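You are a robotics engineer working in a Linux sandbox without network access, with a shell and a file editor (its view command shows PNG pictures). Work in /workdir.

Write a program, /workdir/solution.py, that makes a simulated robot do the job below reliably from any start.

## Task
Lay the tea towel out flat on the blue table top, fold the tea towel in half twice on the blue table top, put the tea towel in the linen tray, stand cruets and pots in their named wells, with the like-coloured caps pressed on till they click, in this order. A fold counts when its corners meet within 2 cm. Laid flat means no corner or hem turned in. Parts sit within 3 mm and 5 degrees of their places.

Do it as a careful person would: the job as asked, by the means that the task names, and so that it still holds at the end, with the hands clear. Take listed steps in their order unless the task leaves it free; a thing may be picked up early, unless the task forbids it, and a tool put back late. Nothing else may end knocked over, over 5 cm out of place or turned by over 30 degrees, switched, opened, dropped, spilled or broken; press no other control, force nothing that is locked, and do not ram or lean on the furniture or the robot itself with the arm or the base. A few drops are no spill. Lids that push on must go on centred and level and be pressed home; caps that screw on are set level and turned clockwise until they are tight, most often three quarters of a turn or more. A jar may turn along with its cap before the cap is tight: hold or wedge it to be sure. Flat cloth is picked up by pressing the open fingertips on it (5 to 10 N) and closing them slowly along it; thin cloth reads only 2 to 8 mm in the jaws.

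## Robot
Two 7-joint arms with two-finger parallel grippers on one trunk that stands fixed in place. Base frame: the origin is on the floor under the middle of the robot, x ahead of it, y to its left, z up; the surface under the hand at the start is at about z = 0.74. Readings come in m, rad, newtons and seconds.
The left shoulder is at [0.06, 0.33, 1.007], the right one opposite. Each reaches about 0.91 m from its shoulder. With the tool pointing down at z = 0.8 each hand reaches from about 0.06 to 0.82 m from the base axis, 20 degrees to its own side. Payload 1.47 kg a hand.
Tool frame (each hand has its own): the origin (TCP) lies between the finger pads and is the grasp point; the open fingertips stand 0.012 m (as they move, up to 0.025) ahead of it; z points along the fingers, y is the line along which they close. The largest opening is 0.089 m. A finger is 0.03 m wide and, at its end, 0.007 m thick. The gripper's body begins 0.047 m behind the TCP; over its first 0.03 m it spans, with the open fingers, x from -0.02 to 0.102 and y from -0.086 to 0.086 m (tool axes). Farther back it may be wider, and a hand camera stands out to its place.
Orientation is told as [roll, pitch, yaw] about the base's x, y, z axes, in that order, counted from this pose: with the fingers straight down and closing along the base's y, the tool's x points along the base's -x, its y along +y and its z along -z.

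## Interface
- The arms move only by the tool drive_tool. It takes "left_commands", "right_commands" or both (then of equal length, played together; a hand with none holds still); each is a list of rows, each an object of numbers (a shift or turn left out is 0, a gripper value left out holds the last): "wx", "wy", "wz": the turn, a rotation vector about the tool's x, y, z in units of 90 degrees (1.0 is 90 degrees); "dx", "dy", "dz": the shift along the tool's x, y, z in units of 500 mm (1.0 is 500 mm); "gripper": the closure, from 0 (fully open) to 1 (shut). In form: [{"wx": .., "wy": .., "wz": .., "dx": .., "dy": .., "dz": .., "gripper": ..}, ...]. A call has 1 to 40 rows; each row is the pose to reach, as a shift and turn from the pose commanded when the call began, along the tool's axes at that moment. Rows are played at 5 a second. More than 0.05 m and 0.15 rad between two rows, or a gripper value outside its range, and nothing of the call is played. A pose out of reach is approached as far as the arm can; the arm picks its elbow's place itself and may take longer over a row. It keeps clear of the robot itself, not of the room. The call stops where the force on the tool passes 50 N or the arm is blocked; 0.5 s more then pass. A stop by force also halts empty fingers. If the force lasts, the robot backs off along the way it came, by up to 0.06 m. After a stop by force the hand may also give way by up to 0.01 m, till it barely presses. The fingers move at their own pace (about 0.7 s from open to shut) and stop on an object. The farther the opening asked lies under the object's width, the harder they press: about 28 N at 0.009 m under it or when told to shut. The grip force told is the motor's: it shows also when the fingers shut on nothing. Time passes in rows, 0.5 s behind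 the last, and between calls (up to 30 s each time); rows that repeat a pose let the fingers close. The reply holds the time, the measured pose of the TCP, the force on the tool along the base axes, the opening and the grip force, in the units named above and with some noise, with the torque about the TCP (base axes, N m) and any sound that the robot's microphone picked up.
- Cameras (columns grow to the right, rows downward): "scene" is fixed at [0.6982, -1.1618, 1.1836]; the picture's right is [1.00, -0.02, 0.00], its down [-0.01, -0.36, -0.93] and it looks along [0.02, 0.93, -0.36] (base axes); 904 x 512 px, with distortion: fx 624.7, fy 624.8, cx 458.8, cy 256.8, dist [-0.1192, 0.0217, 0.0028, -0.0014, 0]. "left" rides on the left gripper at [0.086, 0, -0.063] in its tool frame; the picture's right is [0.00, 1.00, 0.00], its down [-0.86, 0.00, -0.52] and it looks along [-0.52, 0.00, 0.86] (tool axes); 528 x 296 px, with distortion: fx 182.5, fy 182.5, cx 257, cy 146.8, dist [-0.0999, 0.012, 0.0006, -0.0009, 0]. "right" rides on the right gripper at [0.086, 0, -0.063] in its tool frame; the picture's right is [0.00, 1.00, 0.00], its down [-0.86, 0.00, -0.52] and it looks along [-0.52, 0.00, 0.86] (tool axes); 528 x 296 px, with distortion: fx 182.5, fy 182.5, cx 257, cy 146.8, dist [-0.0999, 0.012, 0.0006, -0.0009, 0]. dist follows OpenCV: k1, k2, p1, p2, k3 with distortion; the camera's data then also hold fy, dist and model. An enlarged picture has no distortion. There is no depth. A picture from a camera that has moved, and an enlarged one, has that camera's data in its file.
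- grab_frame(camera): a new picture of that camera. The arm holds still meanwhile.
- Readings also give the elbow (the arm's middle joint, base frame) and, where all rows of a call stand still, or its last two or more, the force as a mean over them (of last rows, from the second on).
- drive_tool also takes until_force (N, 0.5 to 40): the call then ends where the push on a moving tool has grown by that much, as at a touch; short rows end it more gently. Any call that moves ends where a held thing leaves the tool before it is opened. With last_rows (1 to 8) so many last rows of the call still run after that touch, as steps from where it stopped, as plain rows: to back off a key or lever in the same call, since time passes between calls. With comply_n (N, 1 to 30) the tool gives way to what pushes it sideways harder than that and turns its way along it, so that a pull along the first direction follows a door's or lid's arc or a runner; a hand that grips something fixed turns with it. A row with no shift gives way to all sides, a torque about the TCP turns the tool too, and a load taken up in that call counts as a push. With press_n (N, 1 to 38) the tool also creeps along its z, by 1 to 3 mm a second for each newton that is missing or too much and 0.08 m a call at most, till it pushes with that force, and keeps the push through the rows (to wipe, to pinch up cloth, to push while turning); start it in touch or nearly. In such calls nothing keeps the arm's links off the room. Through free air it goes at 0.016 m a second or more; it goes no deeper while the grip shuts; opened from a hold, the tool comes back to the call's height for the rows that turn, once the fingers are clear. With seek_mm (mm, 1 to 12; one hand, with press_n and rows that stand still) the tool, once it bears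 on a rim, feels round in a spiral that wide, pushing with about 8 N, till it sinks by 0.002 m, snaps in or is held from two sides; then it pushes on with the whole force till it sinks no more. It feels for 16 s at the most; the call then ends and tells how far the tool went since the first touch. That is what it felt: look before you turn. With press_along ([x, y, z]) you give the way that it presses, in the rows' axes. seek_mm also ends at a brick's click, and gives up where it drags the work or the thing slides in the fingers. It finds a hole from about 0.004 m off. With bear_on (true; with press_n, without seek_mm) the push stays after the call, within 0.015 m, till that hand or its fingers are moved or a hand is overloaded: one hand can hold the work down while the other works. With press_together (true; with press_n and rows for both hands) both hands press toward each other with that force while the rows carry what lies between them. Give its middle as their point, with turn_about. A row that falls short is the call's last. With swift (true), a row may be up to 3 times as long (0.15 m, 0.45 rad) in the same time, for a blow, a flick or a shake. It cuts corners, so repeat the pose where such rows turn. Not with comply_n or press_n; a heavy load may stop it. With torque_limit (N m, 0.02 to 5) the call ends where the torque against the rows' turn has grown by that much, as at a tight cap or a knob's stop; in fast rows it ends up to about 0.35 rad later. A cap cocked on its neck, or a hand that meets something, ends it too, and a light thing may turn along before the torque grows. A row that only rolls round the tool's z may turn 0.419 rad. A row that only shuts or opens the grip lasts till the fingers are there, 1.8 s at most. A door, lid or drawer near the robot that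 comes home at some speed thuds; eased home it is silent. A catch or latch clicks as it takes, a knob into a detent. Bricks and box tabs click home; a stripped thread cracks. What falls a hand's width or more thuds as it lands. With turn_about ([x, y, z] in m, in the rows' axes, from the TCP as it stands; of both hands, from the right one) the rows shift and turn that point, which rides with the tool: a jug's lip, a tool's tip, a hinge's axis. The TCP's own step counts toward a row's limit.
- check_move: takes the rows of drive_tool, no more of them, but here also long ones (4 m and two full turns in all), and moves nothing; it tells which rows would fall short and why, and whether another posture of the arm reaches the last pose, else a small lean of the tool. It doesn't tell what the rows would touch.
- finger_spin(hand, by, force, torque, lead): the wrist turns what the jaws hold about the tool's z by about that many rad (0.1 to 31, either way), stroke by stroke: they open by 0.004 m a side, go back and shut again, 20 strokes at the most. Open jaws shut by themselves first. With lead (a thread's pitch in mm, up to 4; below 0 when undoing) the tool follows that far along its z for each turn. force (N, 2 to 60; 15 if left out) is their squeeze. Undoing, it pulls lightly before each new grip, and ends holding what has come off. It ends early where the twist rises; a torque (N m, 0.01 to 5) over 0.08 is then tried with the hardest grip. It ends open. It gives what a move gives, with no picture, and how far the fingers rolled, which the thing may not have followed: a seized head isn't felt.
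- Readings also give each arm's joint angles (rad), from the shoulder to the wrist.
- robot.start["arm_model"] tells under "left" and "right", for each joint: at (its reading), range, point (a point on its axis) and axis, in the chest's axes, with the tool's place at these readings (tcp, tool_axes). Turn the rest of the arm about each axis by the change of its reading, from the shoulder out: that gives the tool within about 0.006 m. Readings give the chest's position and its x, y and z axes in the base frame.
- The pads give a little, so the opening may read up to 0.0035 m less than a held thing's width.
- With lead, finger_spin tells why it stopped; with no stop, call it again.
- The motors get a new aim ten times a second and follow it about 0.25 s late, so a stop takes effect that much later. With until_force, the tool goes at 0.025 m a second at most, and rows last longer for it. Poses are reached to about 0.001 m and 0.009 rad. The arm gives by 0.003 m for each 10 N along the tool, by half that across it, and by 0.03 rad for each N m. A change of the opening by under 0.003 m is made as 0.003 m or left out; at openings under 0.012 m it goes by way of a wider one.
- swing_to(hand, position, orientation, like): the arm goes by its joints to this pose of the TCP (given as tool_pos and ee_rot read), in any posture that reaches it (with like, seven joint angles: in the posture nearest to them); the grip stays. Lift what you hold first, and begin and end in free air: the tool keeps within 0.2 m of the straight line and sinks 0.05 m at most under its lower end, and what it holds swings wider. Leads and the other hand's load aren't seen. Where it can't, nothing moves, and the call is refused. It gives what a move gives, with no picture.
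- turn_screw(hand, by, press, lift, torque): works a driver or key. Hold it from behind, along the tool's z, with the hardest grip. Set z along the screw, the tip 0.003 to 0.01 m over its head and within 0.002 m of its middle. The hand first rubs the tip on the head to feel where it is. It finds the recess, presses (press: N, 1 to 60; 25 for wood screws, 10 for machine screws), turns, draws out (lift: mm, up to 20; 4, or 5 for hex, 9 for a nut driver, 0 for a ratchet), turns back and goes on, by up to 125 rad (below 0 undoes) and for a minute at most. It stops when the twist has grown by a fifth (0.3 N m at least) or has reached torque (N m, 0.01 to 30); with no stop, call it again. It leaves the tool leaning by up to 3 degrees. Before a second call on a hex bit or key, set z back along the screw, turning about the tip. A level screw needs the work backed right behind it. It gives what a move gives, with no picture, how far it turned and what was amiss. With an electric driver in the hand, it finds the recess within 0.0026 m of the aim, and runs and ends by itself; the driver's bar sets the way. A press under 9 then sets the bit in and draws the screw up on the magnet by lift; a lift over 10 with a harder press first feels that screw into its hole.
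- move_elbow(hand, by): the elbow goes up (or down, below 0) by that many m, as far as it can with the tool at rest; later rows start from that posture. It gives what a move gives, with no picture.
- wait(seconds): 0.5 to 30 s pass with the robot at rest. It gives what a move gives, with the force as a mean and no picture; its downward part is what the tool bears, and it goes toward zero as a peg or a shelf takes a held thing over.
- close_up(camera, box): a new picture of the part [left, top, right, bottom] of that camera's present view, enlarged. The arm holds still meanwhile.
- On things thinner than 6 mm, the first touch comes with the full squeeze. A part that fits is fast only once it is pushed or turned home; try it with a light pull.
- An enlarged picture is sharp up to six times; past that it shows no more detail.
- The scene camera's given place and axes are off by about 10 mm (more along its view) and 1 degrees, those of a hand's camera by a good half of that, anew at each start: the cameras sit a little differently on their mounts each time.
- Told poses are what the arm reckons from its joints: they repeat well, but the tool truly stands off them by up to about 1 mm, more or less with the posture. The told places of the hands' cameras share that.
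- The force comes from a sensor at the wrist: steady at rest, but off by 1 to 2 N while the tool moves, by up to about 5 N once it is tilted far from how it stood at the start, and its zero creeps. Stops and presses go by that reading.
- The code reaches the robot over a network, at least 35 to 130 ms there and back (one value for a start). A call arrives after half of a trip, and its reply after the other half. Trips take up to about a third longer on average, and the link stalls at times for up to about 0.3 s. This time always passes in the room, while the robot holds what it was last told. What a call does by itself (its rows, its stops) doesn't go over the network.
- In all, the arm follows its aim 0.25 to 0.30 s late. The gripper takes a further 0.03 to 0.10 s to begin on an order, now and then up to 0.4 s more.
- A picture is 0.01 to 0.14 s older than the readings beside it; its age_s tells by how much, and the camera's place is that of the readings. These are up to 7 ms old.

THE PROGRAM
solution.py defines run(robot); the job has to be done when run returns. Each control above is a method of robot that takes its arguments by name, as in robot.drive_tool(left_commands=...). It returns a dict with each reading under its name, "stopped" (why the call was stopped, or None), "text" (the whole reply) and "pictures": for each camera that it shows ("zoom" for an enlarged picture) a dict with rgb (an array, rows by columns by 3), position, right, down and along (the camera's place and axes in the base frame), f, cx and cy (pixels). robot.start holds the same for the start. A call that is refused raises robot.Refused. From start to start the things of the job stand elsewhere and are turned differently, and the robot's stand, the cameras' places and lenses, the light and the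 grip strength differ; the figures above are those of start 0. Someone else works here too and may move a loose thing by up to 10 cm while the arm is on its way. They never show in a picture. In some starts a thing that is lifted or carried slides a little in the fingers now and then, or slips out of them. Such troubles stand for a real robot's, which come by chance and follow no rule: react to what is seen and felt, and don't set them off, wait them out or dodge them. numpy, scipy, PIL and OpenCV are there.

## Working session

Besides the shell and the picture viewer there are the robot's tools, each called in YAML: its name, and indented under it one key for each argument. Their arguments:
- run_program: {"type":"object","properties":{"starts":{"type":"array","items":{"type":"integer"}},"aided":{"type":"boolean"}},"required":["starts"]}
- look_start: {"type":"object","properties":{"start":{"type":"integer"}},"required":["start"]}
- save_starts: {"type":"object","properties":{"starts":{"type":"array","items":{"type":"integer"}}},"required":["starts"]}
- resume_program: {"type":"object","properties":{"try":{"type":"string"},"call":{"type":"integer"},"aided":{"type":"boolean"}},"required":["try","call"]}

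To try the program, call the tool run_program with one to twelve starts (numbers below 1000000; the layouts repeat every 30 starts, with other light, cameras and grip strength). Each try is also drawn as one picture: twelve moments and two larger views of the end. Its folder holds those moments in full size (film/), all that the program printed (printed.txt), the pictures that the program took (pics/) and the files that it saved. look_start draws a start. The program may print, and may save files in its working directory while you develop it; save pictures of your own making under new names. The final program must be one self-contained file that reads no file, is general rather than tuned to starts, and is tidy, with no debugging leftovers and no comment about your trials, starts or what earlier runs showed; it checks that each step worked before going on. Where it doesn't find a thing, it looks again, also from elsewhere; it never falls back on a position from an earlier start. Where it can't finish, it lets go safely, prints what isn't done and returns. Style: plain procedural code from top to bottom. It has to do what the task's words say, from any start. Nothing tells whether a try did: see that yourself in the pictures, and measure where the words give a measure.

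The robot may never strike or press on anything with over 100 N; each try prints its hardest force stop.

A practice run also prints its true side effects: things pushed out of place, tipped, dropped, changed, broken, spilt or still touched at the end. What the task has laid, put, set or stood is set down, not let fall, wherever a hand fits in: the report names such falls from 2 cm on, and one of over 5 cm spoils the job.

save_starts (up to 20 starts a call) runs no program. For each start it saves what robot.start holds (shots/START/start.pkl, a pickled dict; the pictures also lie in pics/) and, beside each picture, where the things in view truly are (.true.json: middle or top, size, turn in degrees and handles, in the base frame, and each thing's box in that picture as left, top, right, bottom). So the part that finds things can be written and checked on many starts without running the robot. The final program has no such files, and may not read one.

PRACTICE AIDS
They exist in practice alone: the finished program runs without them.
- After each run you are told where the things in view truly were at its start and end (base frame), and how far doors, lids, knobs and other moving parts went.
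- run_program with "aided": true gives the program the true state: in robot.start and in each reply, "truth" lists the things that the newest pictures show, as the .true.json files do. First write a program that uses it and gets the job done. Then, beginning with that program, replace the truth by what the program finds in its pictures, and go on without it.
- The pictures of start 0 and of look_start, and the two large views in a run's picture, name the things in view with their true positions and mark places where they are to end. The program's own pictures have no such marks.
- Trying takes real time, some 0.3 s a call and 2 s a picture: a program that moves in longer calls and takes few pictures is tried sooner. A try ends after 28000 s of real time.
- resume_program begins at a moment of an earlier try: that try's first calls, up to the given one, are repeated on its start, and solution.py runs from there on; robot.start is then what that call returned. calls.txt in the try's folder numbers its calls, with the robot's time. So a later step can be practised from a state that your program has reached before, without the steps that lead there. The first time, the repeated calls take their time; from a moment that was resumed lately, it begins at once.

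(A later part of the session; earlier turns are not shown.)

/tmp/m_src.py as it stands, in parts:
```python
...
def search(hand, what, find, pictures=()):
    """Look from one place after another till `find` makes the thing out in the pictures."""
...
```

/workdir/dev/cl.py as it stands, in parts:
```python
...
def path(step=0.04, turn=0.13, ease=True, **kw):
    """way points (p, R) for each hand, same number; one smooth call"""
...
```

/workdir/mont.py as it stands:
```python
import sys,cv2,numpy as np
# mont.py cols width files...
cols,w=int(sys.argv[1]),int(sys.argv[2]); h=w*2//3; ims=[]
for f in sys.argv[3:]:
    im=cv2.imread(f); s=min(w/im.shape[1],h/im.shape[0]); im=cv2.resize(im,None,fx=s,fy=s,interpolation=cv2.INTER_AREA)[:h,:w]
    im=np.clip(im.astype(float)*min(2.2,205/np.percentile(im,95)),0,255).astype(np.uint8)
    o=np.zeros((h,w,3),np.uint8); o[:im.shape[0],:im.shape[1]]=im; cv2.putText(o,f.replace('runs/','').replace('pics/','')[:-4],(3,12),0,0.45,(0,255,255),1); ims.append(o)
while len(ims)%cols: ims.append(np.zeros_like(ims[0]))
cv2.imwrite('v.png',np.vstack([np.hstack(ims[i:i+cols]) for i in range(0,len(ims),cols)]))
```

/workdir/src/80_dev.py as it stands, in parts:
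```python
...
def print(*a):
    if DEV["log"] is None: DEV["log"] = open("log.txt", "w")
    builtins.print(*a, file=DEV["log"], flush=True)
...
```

```bash
cd /workdir && cat > zs.py <<'E'
# zs.py run starts regex offset cols width : the close-ups taken right after log lines that match
import sys,re,glob,subprocess,os
run,starts,rx=sys.argv[1],sys.argv[2].split(','),sys.argv[3]; offs=[int(x) for x in sys.argv[4].split(',')]; files=[]
for s in starts:
    d=f'runs/{run}_start{s}'; n=0; hits=[]
    for l in open(d+'/log.txt'):
        m=re.match(r'(\d+) ',l)
        if m: n=int(m.group(1))
        if re.search(rx,l): hits.append(n)
    pics=sorted(glob.glob(d+'/pics/*_zoom.png')); nums=[int(os.path.basename(p)[:3]) for p in pics]
    for n in hits[:int(os.environ.get('N',1))] if 'LAST' not in os.environ else hits[-1:]:
        i=next((k for k,x in enumerate(nums) if x>n),len(nums))
        files+=[pics[min(i+o,len(pics)-1)] for o in offs]
subprocess.run(['python3','mont.py',sys.argv[5],sys.argv[6]]+files)
E
for s in 7 12 13 14 15 16 17 20 26; do echo "== $s"; grep -E "scoop<fold_by_hem|lead<|AIM|FAR|open_ahead<fold_by_hem" runs/056_start$s/log.txt | grep -v "swing\|set_gap" | sed 's/ E\[[^]]*\] J\[[^]]*\]//g; s/ t[0-9]*\/[0-9]*//' | cut -c1-200; done; python3 zs.py 056 7,12,13,14,15,16,17,20,26 'set_gap<scoop' 0 3 620
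```

```text
== 7
214 scoop<fold_by_hem L[440,80,750] F[0,0,0] g84.0/0 R[437,-75,750] F[1,-1,0] g84.0/0 C[[268,-121,3],[-40,-114,0],[-32,-113,-12],[269,-122,2]] o0.50
215 scoop<fold_by_hem L[424,80,782] F[0,0,0] g2.4/28 R[420,-74,781] F[1,-1,1] g2.8/8 C[[268,-122,3],[-28,-109,38],[-34,-108,20],[269,-122,1]] o0.49
218 lead<fold_by_hem L[566,78,895] F[0,0,0] g2.4/28 R[564,-77,895] F[0,0,0] g2.8/7 C[[268,-122,3],[110,-112,149],[105,-110,136],[269,-122,1]] o0.29
FAR left [ 4. -2.]
FAR right [-0.5  4. ]
AIM -0.8895108956196162 0.019393235
221 lead<fold_by_hem L[701,74,784] F[-1,-1,1] g2.4/28 R[699,-78,784] F[0,0,0] g2.8/7 C[[269,-122,3],[254,-112,39],[241,-112,24],[270,-122,1]] o0.24
223 open_ahead<fold_by_hem L[752,75,784] F[0,0,0] g39.6/0 R[749,-80,785] F[0,-1,0] g40.0/0 C[[268,-122,3],[282,-117,1],[264,-113,20],[269,-122,1]] o0.25
== 12
453 scoop<fold_by_hem L[337,7,749] F[0,-1,-1] g83.5/0 R[336,-147,750] F[1,0,0] g84.0/0 C[[-56,-28,-12],[250,-37,1],[252,-33,1],[-49,-25,-18]] o0.50
454 scoop<fold_by_hem L[320,8,782] F[1,-1,-1] g2.9/28 R[319,-147,781] F[1,0,0] g2.4/28 C[[-52,-22,18],[242,-39,2],[247,-35,1],[-59,-18,-18]] o0.48
457 lead<fold_by_hem L[462,6,895] F[0,-1,-1] g2.9/28 R[461,-147,894] F[1,-1,0] g2.4/28 C[[88,-24,135],[242,-39,1],[247,-35,1],[6,94,1]] o0.32
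FAR left [ 1. -5.]
FAR right [-12.5  -2. ]
AIM -1.1707428908433337 0.026917428
460 lead<fold_by_hem L[593,2,785] F[0,-1,-1] g2.9/27 R[588,-152,784] F[1,0,0] g2.4/28 C[[217,-30,26],[242,-40,1],[247,-36,1],[66,106,1]] o0.27
462 open_ahead<fold_by_hem L[643,2,784] F[0,0,-1] g39.6/0 R[638,-153,784] F[1,0,0] g39.6/0 C[[250,-33,19],[241,-41,1],[246,-36,1],[65,106,1]] o0.28
== 13
200 scoop<fold_by_hem L[390,81,750] F[0,0,0] g84.0/0 R[387,-73,750] F[0,0,0] g83.6/0 C[[-46,-130,-6],[263,-140,2],[272,-137,1],[-36,-125,-8]] o0.51
201 scoop<fold_by_hem L[374,81,781] F[1,0,0] g2.7/28 R[371,-74,783] F[0,0,0] g2.7/28 C[[-30,-126,41],[261,-142,2],[270,-139,1],[-35,-120,24]] o0.49
204 lead<fold_by_hem L[517,76,895] F[0,0,0] g2.7/28 R[515,-76,895] F[0,0,0] g2.7/28 C[[112,-128,153],[261,-141,3],[270,-139,1],[105,-123,140]] o0.30
FAR left [ 5.5 -8. ]
FAR right [-3.5  1. ]
AIM -2.129140392563156 0.020196855
207 lead<fold_by_hem L[657,71,784] F[0,0,0] g2.7/27 R[650,-84,784] F[0,0,0] g2.7/28 C[[251,-136,43],[262,-142,2],[270,-139,1],[243,-133,30]] o0.25
209 open_ahead<fold_by_hem L[708,69,784] F[0,0,0] g39.6/0 R[700,-86,784] F[0,0,0] g39.6/0 C[[282,-141,7],[262,-142,2],[270,-139,1],[265,-136,12]] o0.26
== 14
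219 scoop<fold_by_hem L[342,84,750] F[-1,0,0] g84.0/0 R[337,-69,750] F[0,-1,0] g84.0/0 C[[258,-143,3],[-53,-138,5],[-49,-137,-11],[258,-145,1]] o0.50
220 scoop<fold_by_hem L[324,86,782] F[-1,0,0] g2.3/28 R[320,-70,782] F[0,-1,0] g2.3/28 C[[258,-143,3],[-34,-137,32],[-35,-135,30],[258,-145,1]] o0.48
223 lead<fold_by_hem L[468,78,894] F[-1,-1,0] g2.3/28 R[464,-74,895] F[0,-1,0] g2.3/28 C[[258,-144,3],[105,-141,144],[104,-139,143],[258,-145,1]] o0.29
FAR left [ 2.5 -3.5]
FAR right [-3.5  4. ]
AIM -1.8436611244358727 0.021256149
226 lead<fold_by_hem L[603,77,785] F[-1,0,1] g2.3/28 R[597,-78,784] F[0,-1,0] g2.3/28 C[[260,-144,3],[238,-145,34],[237,-143,32],[260,-145,1]] o0.25
228 open_ahead<fold_by_hem L[653,75,784] F[0,-1,0] g39.6/0 R[647,-80,783] F[0,-1,0] g39.6/0 C[[260,-145,3],[269,-148,2],[252,-149,6],[260,-146,1]] o0.26
== 15
234 scoop<fold_by_hem L[342,57,750] F[0,0,0] g84.0/0 R[337,-96,751] F[0,0,1] g84.0/0 C[[259,-15,1],[-52,-2,-17],[-53,-5,-15],[256,-17,5]] o0.51
235 scoop<fold_by_hem L[324,58,782] F[0,0,0] g2.7/22 R[321,-96,781] F[0,0,0] g0.0/18 C[[259,-15,1],[-57,-1,-8],[-55,6,12],[256,-17,5]] o0.50
== 16
191 scoop<fold_by_hem L[344,79,750] F[0,0,0] g84.0/0 R[340,-74,750] F[0,0,0] g84.0/0 C[[-53,-51,-10],[260,-57,1],[264,-58,1],[-45,-50,0]] o0.51
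192 scoop<fold_by_hem L[327,80,782] F[0,0,0] g3.1/3 R[324,-74,782] F[0,0,0] g4.1/5 C[[-40,-43,18],[246,-69,1],[253,-69,1],[-43,-41,43]] o0.47
195 lead<fold_by_hem L[471,76,895] F[0,0,0] g3.1/4 R[467,-77,894] F[0,0,0] g4.1/5 C[[97,-45,133],[246,-69,1],[253,-69,1],[102,-44,158]] o0.28
FAR left [ -3.5 -11. ]
FAR right [-12.5  -6.5]
AIM -2.953651901307918 0.028916419
198 lead<fold_by_hem L[604,65,784] F[0,0,0] g3.1/3 R[592,-88,785] F[0,0,0] g4.1/5 C[[222,-57,25],[247,-69,1],[253,-69,1],[229,-56,48]] o0.24
200 open_ahead<fold_by_hem L[654,63,784] F[0,0,0] g40.1/0 R[641,-90,784] F[0,0,-1] g40.1/0 C[[263,-64,17],[247,-69,1],[253,-69,1],[265,-65,10]] o0.26
== 17
205 scoop<fold_by_hem L[388,79,750] F[0,0,0] g84.0/0 R[387,-76,750] F[0,0,0] g83.5/0 C[[267,-36,2],[-47,-32,-12],[-49,-36,-4],[268,-37,5]] o0.51
206 scoop<fold_by_hem L[371,79,781] F[1,0,0] g3.1/4 R[369,-75,782] F[1,0,-1] g10.3/27 C[[261,-34,2],[-32,-24,29],[-42,-27,46],[261,-35,5]] o0.49
209 lead<fold_by_hem L[514,76,894] F[0,0,0] g2.9/3 R[512,-78,895] F[0,0,0] g10.3/27 C[[261,-34,2],[-24,54,1],[106,-30,161],[261,-35,5]] o0.37
FAR left [-5.   2.5]
FAR right [-2.   5.5]
AIM 0.0776065321447646 0.024433881
212 lead<fold_by_hem L[643,79,785] F[0,0,0] g3.1/4 R[645,-75,785] F[0,0,0] g10.3/27 C[[261,-34,2],[24,79,2],[241,-26,52],[261,-35,5]] o0.31
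214 open_ahead<fold_by_hem L[693,80,785] F[0,0,0] g40.1/0 R[695,-75,785] F[0,0,0] g40.3/0 C[[261,-34,1],[31,87,2],[273,-34,3],[261,-35,5]] o0.32
== 20
190 scoop<fold_by_hem L[239,80,761] F[0,0,0] g84.0/0 R[238,-74,756] F[0,0,0] g83.7/0 !!left hand out of reach,approached as far as the arm can: row 7 (row 7: the arm would meet the robot's body; short
191 scoop<fold_by_hem L[223,79,782] F[0,1,0] g2.9/5 R[221,-74,782] F[0,0,0] g10.9/25 C[[209,-87,1],[-92,-78,26],[-103,-73,36],[204,-88,3]] o0.49
194 lead<fold_by_hem L[366,77,895] F[0,0,0] g2.9/5 R[364,-77,895] F[0,0,0] g11.2/25 C[[209,-87,1],[-84,-4,1],[38,-75,151],[204,-88,3]] o0.37
FAR left [-5.   5.5]
FAR right [-3.5  2.5]
AIM -0.22584796839336488 0.025679797
197 lead<fold_by_hem L[495,78,785] F[0,0,0] g2.9/6 R[496,-76,785] F[0,0,0] g11.2/25 C[[209,-87,1],[-37,39,2],[178,-79,46],[204,-88,3]] o0.31
199 open_ahead<fold_by_hem L[546,78,784] F[0,0,0] g40.0/0 R[546,-76,785] F[0,0,0] g40.0/0 C[[209,-88,1],[-20,52,1],[220,-83,16],[204,-88,2]] o0.32
== 26
362 scoop<fold_by_hem L[290,80,750] F[0,0,0] g84.0/0 R[286,-74,750] F[0,-1,0] g84.0/0 C[[-57,-55,-5],[251,-66,6],[256,-63,5],[-46,-49,-23]] o0.51
363 scoop<fold_by_hem L[274,80,782] F[0,0,0] g2.7/21 R[271,-74,782] F[0,0,0] g13.3/21 C[[-48,-51,41],[245,-69,5],[251,-66,4],[-39,-38,1]] o0.48
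366 lead<fold_by_hem L[415,76,894] F[0,0,0] g2.7/21 R[412,-77,895] F[0,0,0] g13.3/21 C[[94,-54,157],[245,-69,5],[251,-66,4],[88,-41,118]] o0.28
FAR left [ 1.  -6.5]
FAR right [-9.5 -3.5]
AIM -2.2173947014293947 0.026162803
369 lead<fold_by_hem L[550,70,785] F[0,0,0] g2.7/21 R[541,-84,784] F[0,0,0] g13.3/21 C[[223,-61,47],[247,-69,5],[252,-66,5],[213,-47,12]] o0.24
371 open_ahead<fold_by_hem L[600,69,785] F[0,-1,0] g39.5/0 R[590,-86,783] F[0,0,0] g39.9/0 C[[271,-65,9],[248,-69,4],[252,-66,1],[251,-54,32]] o0.27
```

View /workdir/v.png

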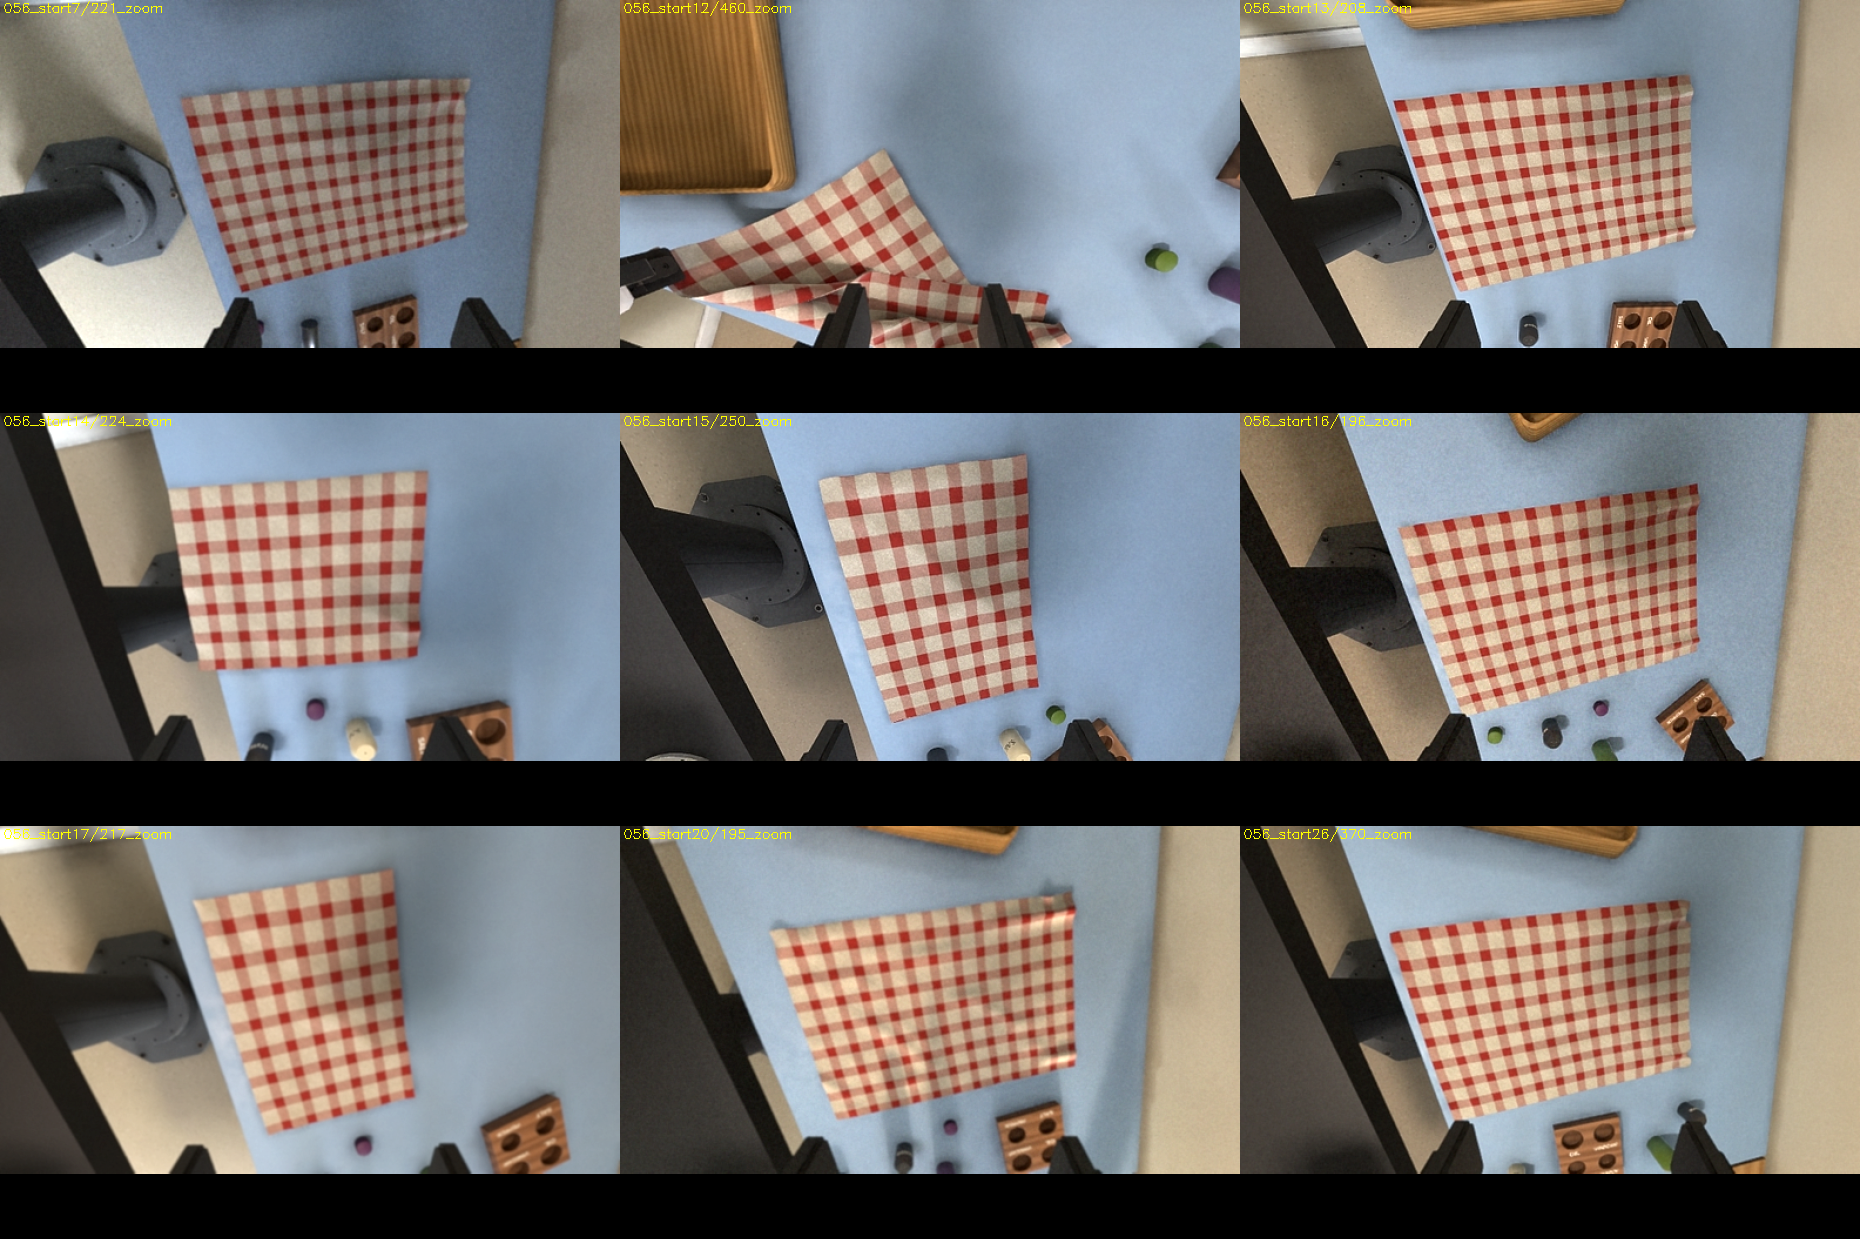

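```bash
cd /workdir && sed -n '200,212p' runs/056_start17/calls.txt | cut -c1-200; cat pm.py | head -20; ls runs/056_start17/pics | grep png | tr '\n' ' '
```

```text
200 388.1 s swing_to
201 391.4 s drive_tool
202 391.4 s close_up
203 394.0 s swing_to
204 397.3 s swing_to
205 399.6 s drive_tool
206 405.9 s drive_tool
207 406.7 s drive_tool
208 406.8 s close_up
209 409.5 s drive_tool
210 409.6 s close_up
211 409.7 s close_up
212 412.6 s drive_tool
import sys,cv2,numpy as np,glob
# pm.py run cols width [pattern] [last] : montage of a run's pictures
fs=sorted(glob.glob(f'runs/{sys.argv[1]}/pics/*{sys.argv[4] if len(sys.argv)>4 else ""}*.png'))
if len(sys.argv)>5: fs=eval('fs['+sys.argv[5]+']')
cols,w=int(sys.argv[2]),int(sys.argv[3]); h=w*9//16; ims=[]
for f in fs:
    im=cv2.imread(f); s=min(w/im.shape[1],h/im.shape[0]); im=cv2.resize(im,None,fx=s,fy=s,interpolation=cv2.INTER_AREA)[:h,:w]
    im=np.clip(im.astype(float)*min(2.2,205/np.percentile(im,95)),0,255).astype(np.uint8)
    o=np.zeros((h,w,3),np.uint8); o[:im.shape[0],:im.shape[1]]=im; cv2.putText(o,f.split('/')[-1][:-4],(3,12),0,0.45,(0,255,255),1); ims.append(o)
while len(ims)%cols: ims.append(np.zeros_like(ims[0]))
cv2.imwrite('v.png',np.vstack([np.hstack(ims[i:i+cols]) for i in range(0,len(ims),cols)]))
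000_left.png 000_right.png 000_scene.png 005_left.png 006_right.png 008_left.png 009_right.png 012_zoom.png 013_zoom.png 014_zoom.png 015_zoom.png 016_zoom.png 017_zoom.png 019_zoom.png 020_zoom.png 021_zoom.png 023_zoom.png 024_zoom.png 025_zoom.png 027_zoom.png 028_zoom.png 029_zoom.png 030_zoom.png 031_zoom.png 032_zoom.png 038_zoom.png 039_zoom.png 040_zoom.png 043_zoom.png 044_zoom.png 045_zoom.png 047_zoom.png 048_zoom.png 049_zoom.png 055_left.png 059_zoom.png 061_zoom.png 064_zoom.png 079_zoom.png 081_zoom.png 097_zoom.png 099_zoom.png 113_zoom.png 124_left.png 126_left.png 130_left.png 132_left.png 134_left.png 146_right.png 148_right.png 150_right.png 153_right.png 155_right.png 168_zoom.png 183_zoom.png 200_zoom.png 217_zoom.png 228_zoom.png 239_zoom.png 246_zoom.png 248_zoom.png 249_zoom.png 251_zoom.png 257_zoom.png 258_zoom.png 264_zoom.png 267_zoom.png 276_right.png 278_right.png 281_right.png 283_right.png 285_right.png 295_zoom.png 302_zoom.png 316_zoom.png 318_zoom.png 326_left.png 328_left.png 332_left.png 334_left.png 336_left.png 346_right.png 348_right.png 351_right.png 353_right.png 355_right.png 367_zoom.png 381_zoom.png 384_right.png 386_right.png 388_right.png 390_right.png 392_right.png 404_zoom.png 407_right.png 409_right.png 411_right.png 413_right.png 415_right.png 427_zoom.png 428_zoom.png 
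```

```bash
cd /workdir && python3 - <<'E'
t=open('zs.py').read()
t=t.replace("nums=[int(os.path.basename(p)[:3]) for p in pics]","nums=[int(l.split()[0]) for l in open(d+'/calls.txt') if 'close_up' in l]")
open('zs.py','w').write(t)
E
python3 zs.py 056 7,12,13,14,15,16,17,20,26 'set_gap<scoop' 0 3 620
```

```text
(no output)
```

View /workdir/v.png

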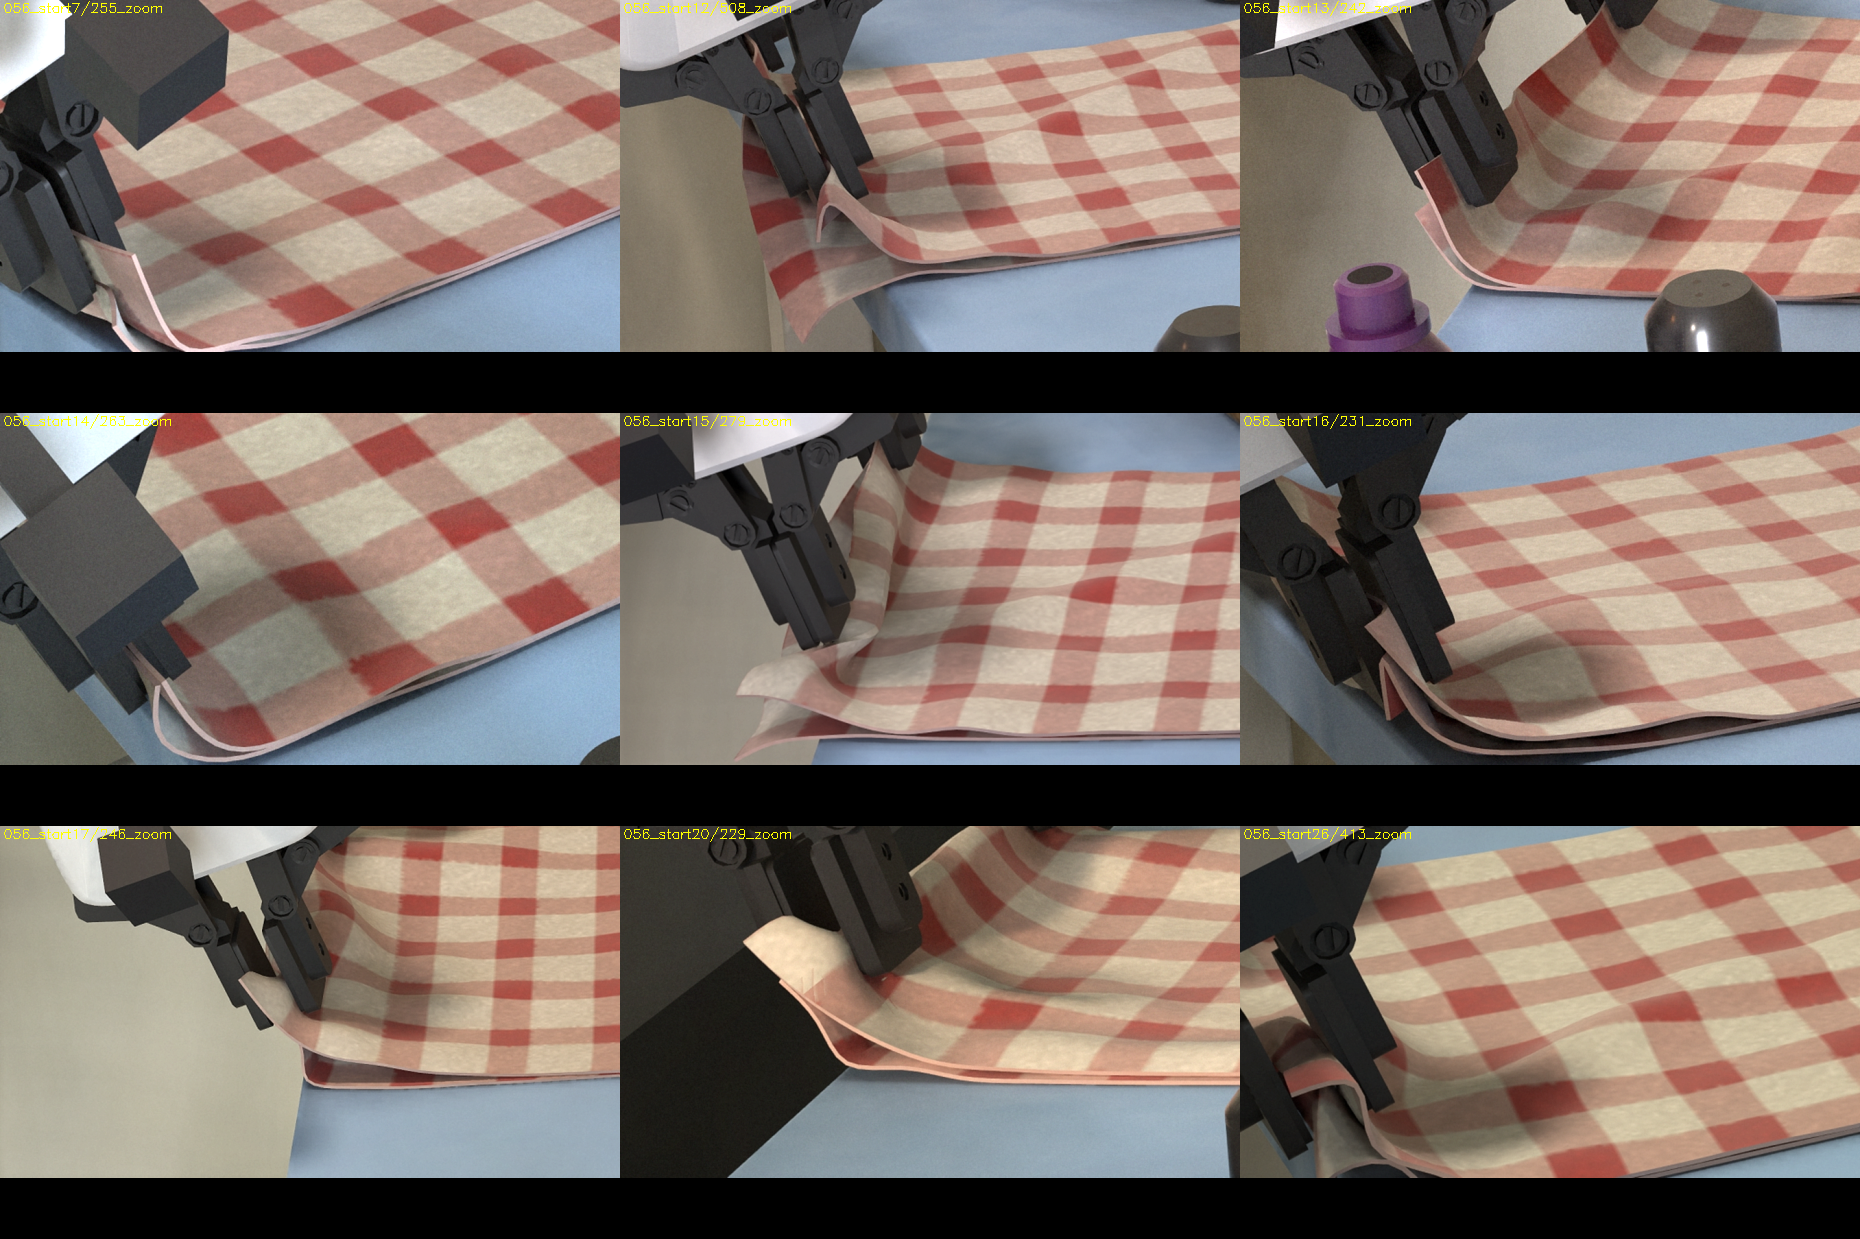

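```bash
cd /workdir && cat > t/droop.py <<'E'
import sys,re,math,numpy as np
from numpy import array,float32
for s in sys.argv[2].split(','):
    L=open(f'/workdir/runs/{sys.argv[1]}_start{s}/log.txt').read().split('\n')
    st=eval([l for l in L if l.startswith('STATE')][-1][6:]); (b,yaw)=st['bay']; a=math.radians(yaw); R=np.array([[math.cos(a),math.sin(a)],[-math.sin(a),math.cos(a)]])
    front=round((st['table'][0][0]-0.03)/0.05)*0.05+0.03
    i=L.index('STAGE fold2'); print('==',s,'front',front,'yaw',yaw); last=None
    for l in L[i-6:]:
        m=re.search(r'^(\d+) (\S+) t(\d+).* C(\[\[.*?\]\])',l)
        if l.startswith(('OVERHANG','FRONT')): print('   ',l[:60])
        if m:
            c=np.array(eval(m.group(4)),float); xy=c[:,:2]@R+b*1000-[front*1000,0]
            row=np.round(np.c_[xy,c[:,2]]).astype(int).tolist()
            if last is None or np.abs(np.array(row)-last).max()>1: print(m.group(1),m.group(2)[:18],m.group(3),row); last=np.array(row)
            if 'set_gap<scoop' in l: break
E
python3 t/droop.py 056 7,12,13,14,15,16,17,20,26
```

```text
== 7 front 0.43000000000000005 yaw 0
199 swing<rest 349 [[31, -158, 4], [35, 158, 5], [36, 158, 1], [30, -158, 2]]
    FRONT 256 0.430499999999999
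204 slide<offer_at_edg 365 [[290, -120, 4], [-17, -114, 0], [-9, -113, -12], [291, -121, 2]]
    FRONT 110 0.4292499999999988
    OVERHANG [0.019 0.023] [0.314 0.236] -0.9940782275339803 -0.
215 scoop<fold_by_hem 392 [[290, -122, 3], [-6, -109, 38], [-12, -108, 20], [291, -122, 1]]
== 12 front 0.33000000000000007 yaw 0
438 swing<rest 858 [[45, -11, 2], [39, -324, 1], [43, -326, 1], [47, -13, 1]]
    FRONT 241 0.3272499999999987
443 slide<offer_at_edg 876 [[-24, -199, -10], [281, -203, 1], [283, -200, 1], [-18, -196, -16]]
444 rise<slide 877 [[-24, -198, -12], [282, -207, 1], [284, -203, 1], [-17, -195, -18]]
    FRONT 94 0.3244999999999985
    OVERHANG [0.017 0.019] [0.311 0.235] -0.4981889689294179 -0.
454 scoop<fold_by_hem 903 [[-20, -192, 18], [274, -209, 2], [279, -205, 1], [-27, -188, -18]]
== 13 front 0.38 yaw 0
185 swing<rest 334 [[35, 184, 1], [31, -131, 2], [35, -140, 1], [38, 175, 1]]
    FRONT 250 0.37949999999999895
190 slide<offer_at_edg 351 [[-25, -110, -6], [284, -119, 2], [293, -116, 1], [-15, -105, -8]]
    FRONT 92 0.37974999999999876
    OVERHANG [0.018 0.024] [0.315 0.235] -1.3649167262474335 0.0
201 scoop<fold_by_hem 379 [[-9, -106, 41], [282, -122, 2], [291, -119, 1], [-14, -100, 24]]
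== 14 front 0.33000000000000007 yaw 0
174 swing<rest 329 [[41, -117, 2], [39, 197, 10], [40, 198, 1], [42, -118, 1]]
    FRONT 242 0.3299999999999989
179 slide<offer_at_edg 345 [[289, -117, 2], [-22, -87, 5], [-18, -86, -10], [288, -117, 1]]
180 rise<slide 347 [[288, -119, 2], [-22, -87, 5], [-18, -86, -10], [287, -120, 1]]
    FRONT 75 0.3287499999999987
    OVERHANG [-0.002  0.019] [0.313 0.236] -5.040167827142808 0.
189 slide<offer_at_edg 366 [[286, -107, 2], [-22, -87, 5], [-18, -86, -10], [285, -108, 1]]
190 rise<slide 368 [[287, -116, 3], [-22, -87, 5], [-18, -86, -10], [287, -117, 1]]
    FRONT 75 0.3289999999999985
    OVERHANG [-0.001  0.02 ] [0.313 0.236] -4.994809724069003 0.
199 slide<offer_at_edg 389 [[285, -106, 3], [-22, -89, 5], [-19, -88, -10], [284, -107, 1]]
200 rise<slide 391 [[288, -112, 3], [-23, -89, 5], [-19, -88, -10], [288, -113, 1]]
    FRONT 75 0.3292499999999983
    OVERHANG [0.004 0.021] [0.313 0.236] -4.164625800341497 0.01
209 slide<offer_at_edg 411 [[286, -102, 3], [-24, -98, 5], [-20, -96, -11], [285, -103, 1]]
210 rise<slide 413 [[287, -103, 3], [-24, -98, 5], [-20, -97, -11], [287, -105, 1]]
    FRONT 77 0.3294999999999981
    OVERHANG [0.016 0.023] [0.313 0.236] -1.6864346492135256 0.0
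220 scoop<fold_by_hem 439 [[287, -103, 3], [-5, -97, 32], [-6, -95, 30], [287, -105, 1]]
== 15 front 0.33000000000000007 yaw 0
209 swing<rest 375 [[42, -304, 1], [43, 13, 1], [40, 15, 3], [39, -301, 5]]
    FRONT 238 0.3299999999999989
214 slide<offer_at_edg 393 [[284, -155, 1], [-23, -140, -19], [-23, -144, -18], [281, -158, 6]]
215 rise<slide 395 [[285, -157, 1], [-22, -140, -20], [-23, -144, -19], [282, -159, 5]]
    FRONT 89 0.3302499999999987
    OVERHANG [0.018 0.028] [0.31  0.236] -2.3908238268809043 -0.
224 slide<offer_at_edg 414 [[289, -154, 1], [-24, -142, -16], [-24, -146, -15], [285, -156, 5]]
    FRONT 90 0.3304999999999985
    OVERHANG [0.019 0.025] [0.31  0.236] -1.5870050240731306 -0.
235 scoop<fold_by_hem 442 [[288, -155, 1], [-28, -141, -8], [-26, -134, 12], [285, -157, 5]]
== 16 front 0.33000000000000007 yaw 0
176 swing<rest 307 [[42, 102, 1], [43, -216, 1], [43, -221, 1], [42, 90, 3]]
    FRONT 245 0.3299999999999989
181 slide<offer_at_edg 324 [[-24, -112, -9], [289, -115, 1], [293, -115, 1], [-15, -110, 0]]
182 rise<slide 326 [[-24, -111, -10], [289, -117, 1], [293, -118, 1], [-16, -110, 0]]
    FRONT 104 0.3302499999999987
    OVERHANG [0.016 0.021] [0.316 0.236] -1.0747668126652157 -0.
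192 scoop<fold_by_hem 353 [[-11, -103, 18], [275, -129, 1], [282, -129, 1], [-14, -101, 43]]
== 17 front 0.38 yaw 0
180 swing<rest 340 [[39, -243, 2], [36, 74, 1], [33, 74, 7], [37, -244, 5]]
    FRONT 235 0.37799999999999895
185 slide<offer_at_edg 358 [[286, -119, 2], [-21, -108, -22], [-26, -112, -16], [286, -120, 5]]
186 rise<slide 360 [[285, -120, 2], [-20, -108, -24], [-25, -112, -18], [286, -121, 5]]
    FRONT 81 0.37824999999999875
    OVERHANG [0.021 0.027] [0.312 0.235] -1.5613917968504059 -0.
195 slide<offer_at_edg 379 [[291, -116, 2], [-23, -112, -11], [-25, -116, -4], [292, -117, 4]]
    FRONT 93 0.37849999999999856
    OVERHANG [0.021 0.023] [0.312 0.235] -0.607928094057469 -0.0
206 scoop<fold_by_hem 406 [[285, -114, 2], [-8, -104, 29], [-18, -107, 46], [285, -115, 5]]
== 20 front 0.23 yaw 0
175 swing<rest 328 [[92, -192, 1], [91, 127, 2], [91, 128, 3], [91, -188, 3]]
    FRONT 248 0.22949999999999882
180 slide<offer_at_edg 345 [[290, -119, 1], [-22, -114, -7], [-24, -113, -4], [286, -120, 3]]
181 rise<slide 346 [[291, -120, 1], [-22, -112, -9], [-25, -111, -6], [287, -120, 3]]
    FRONT 82 0.22974999999999862
    OVERHANG [0.019 0.024] [0.313 0.235] -1.0068319054300794 -0.
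191 scoop<fold_by_hem 374 [[289, -117, 1], [-12, -108, 26], [-23, -103, 36], [284, -118, 3]]
== 26 front 0.28 yaw 0
337 swing<rest 667 [[42, 93, 9], [40, -218, 5], [44, -222, 4], [44, 94, 1]]
    FRONT 253 0.27924999999999867
342 slide<offer_at_edg 684 [[-27, -113, 0], [281, -129, 6], [285, -127, 5], [-17, -109, -20]]
343 rise<slide 686 [[-27, -113, -2], [280, -130, 6], [285, -128, 5], [-16, -108, -22]]
    FRONT 101 0.27799999999999847
    OVERHANG [0.014 0.023] [0.313 0.237] -2.269542240008652 -0.0
352 slide<offer_at_edg 705 [[-26, -114, -4], [282, -125, 6], [287, -123, 5], [-15, -109, -23]]
    FRONT 93 0.2782499999999983
    OVERHANG [0.018 0.023] [0.313 0.237] -1.116130679171477 -0.0
363 scoop<fold_by_hem 734 [[-17, -111, 41], [276, -129, 5], [282, -126, 4], [-8, -98, 1]]
```

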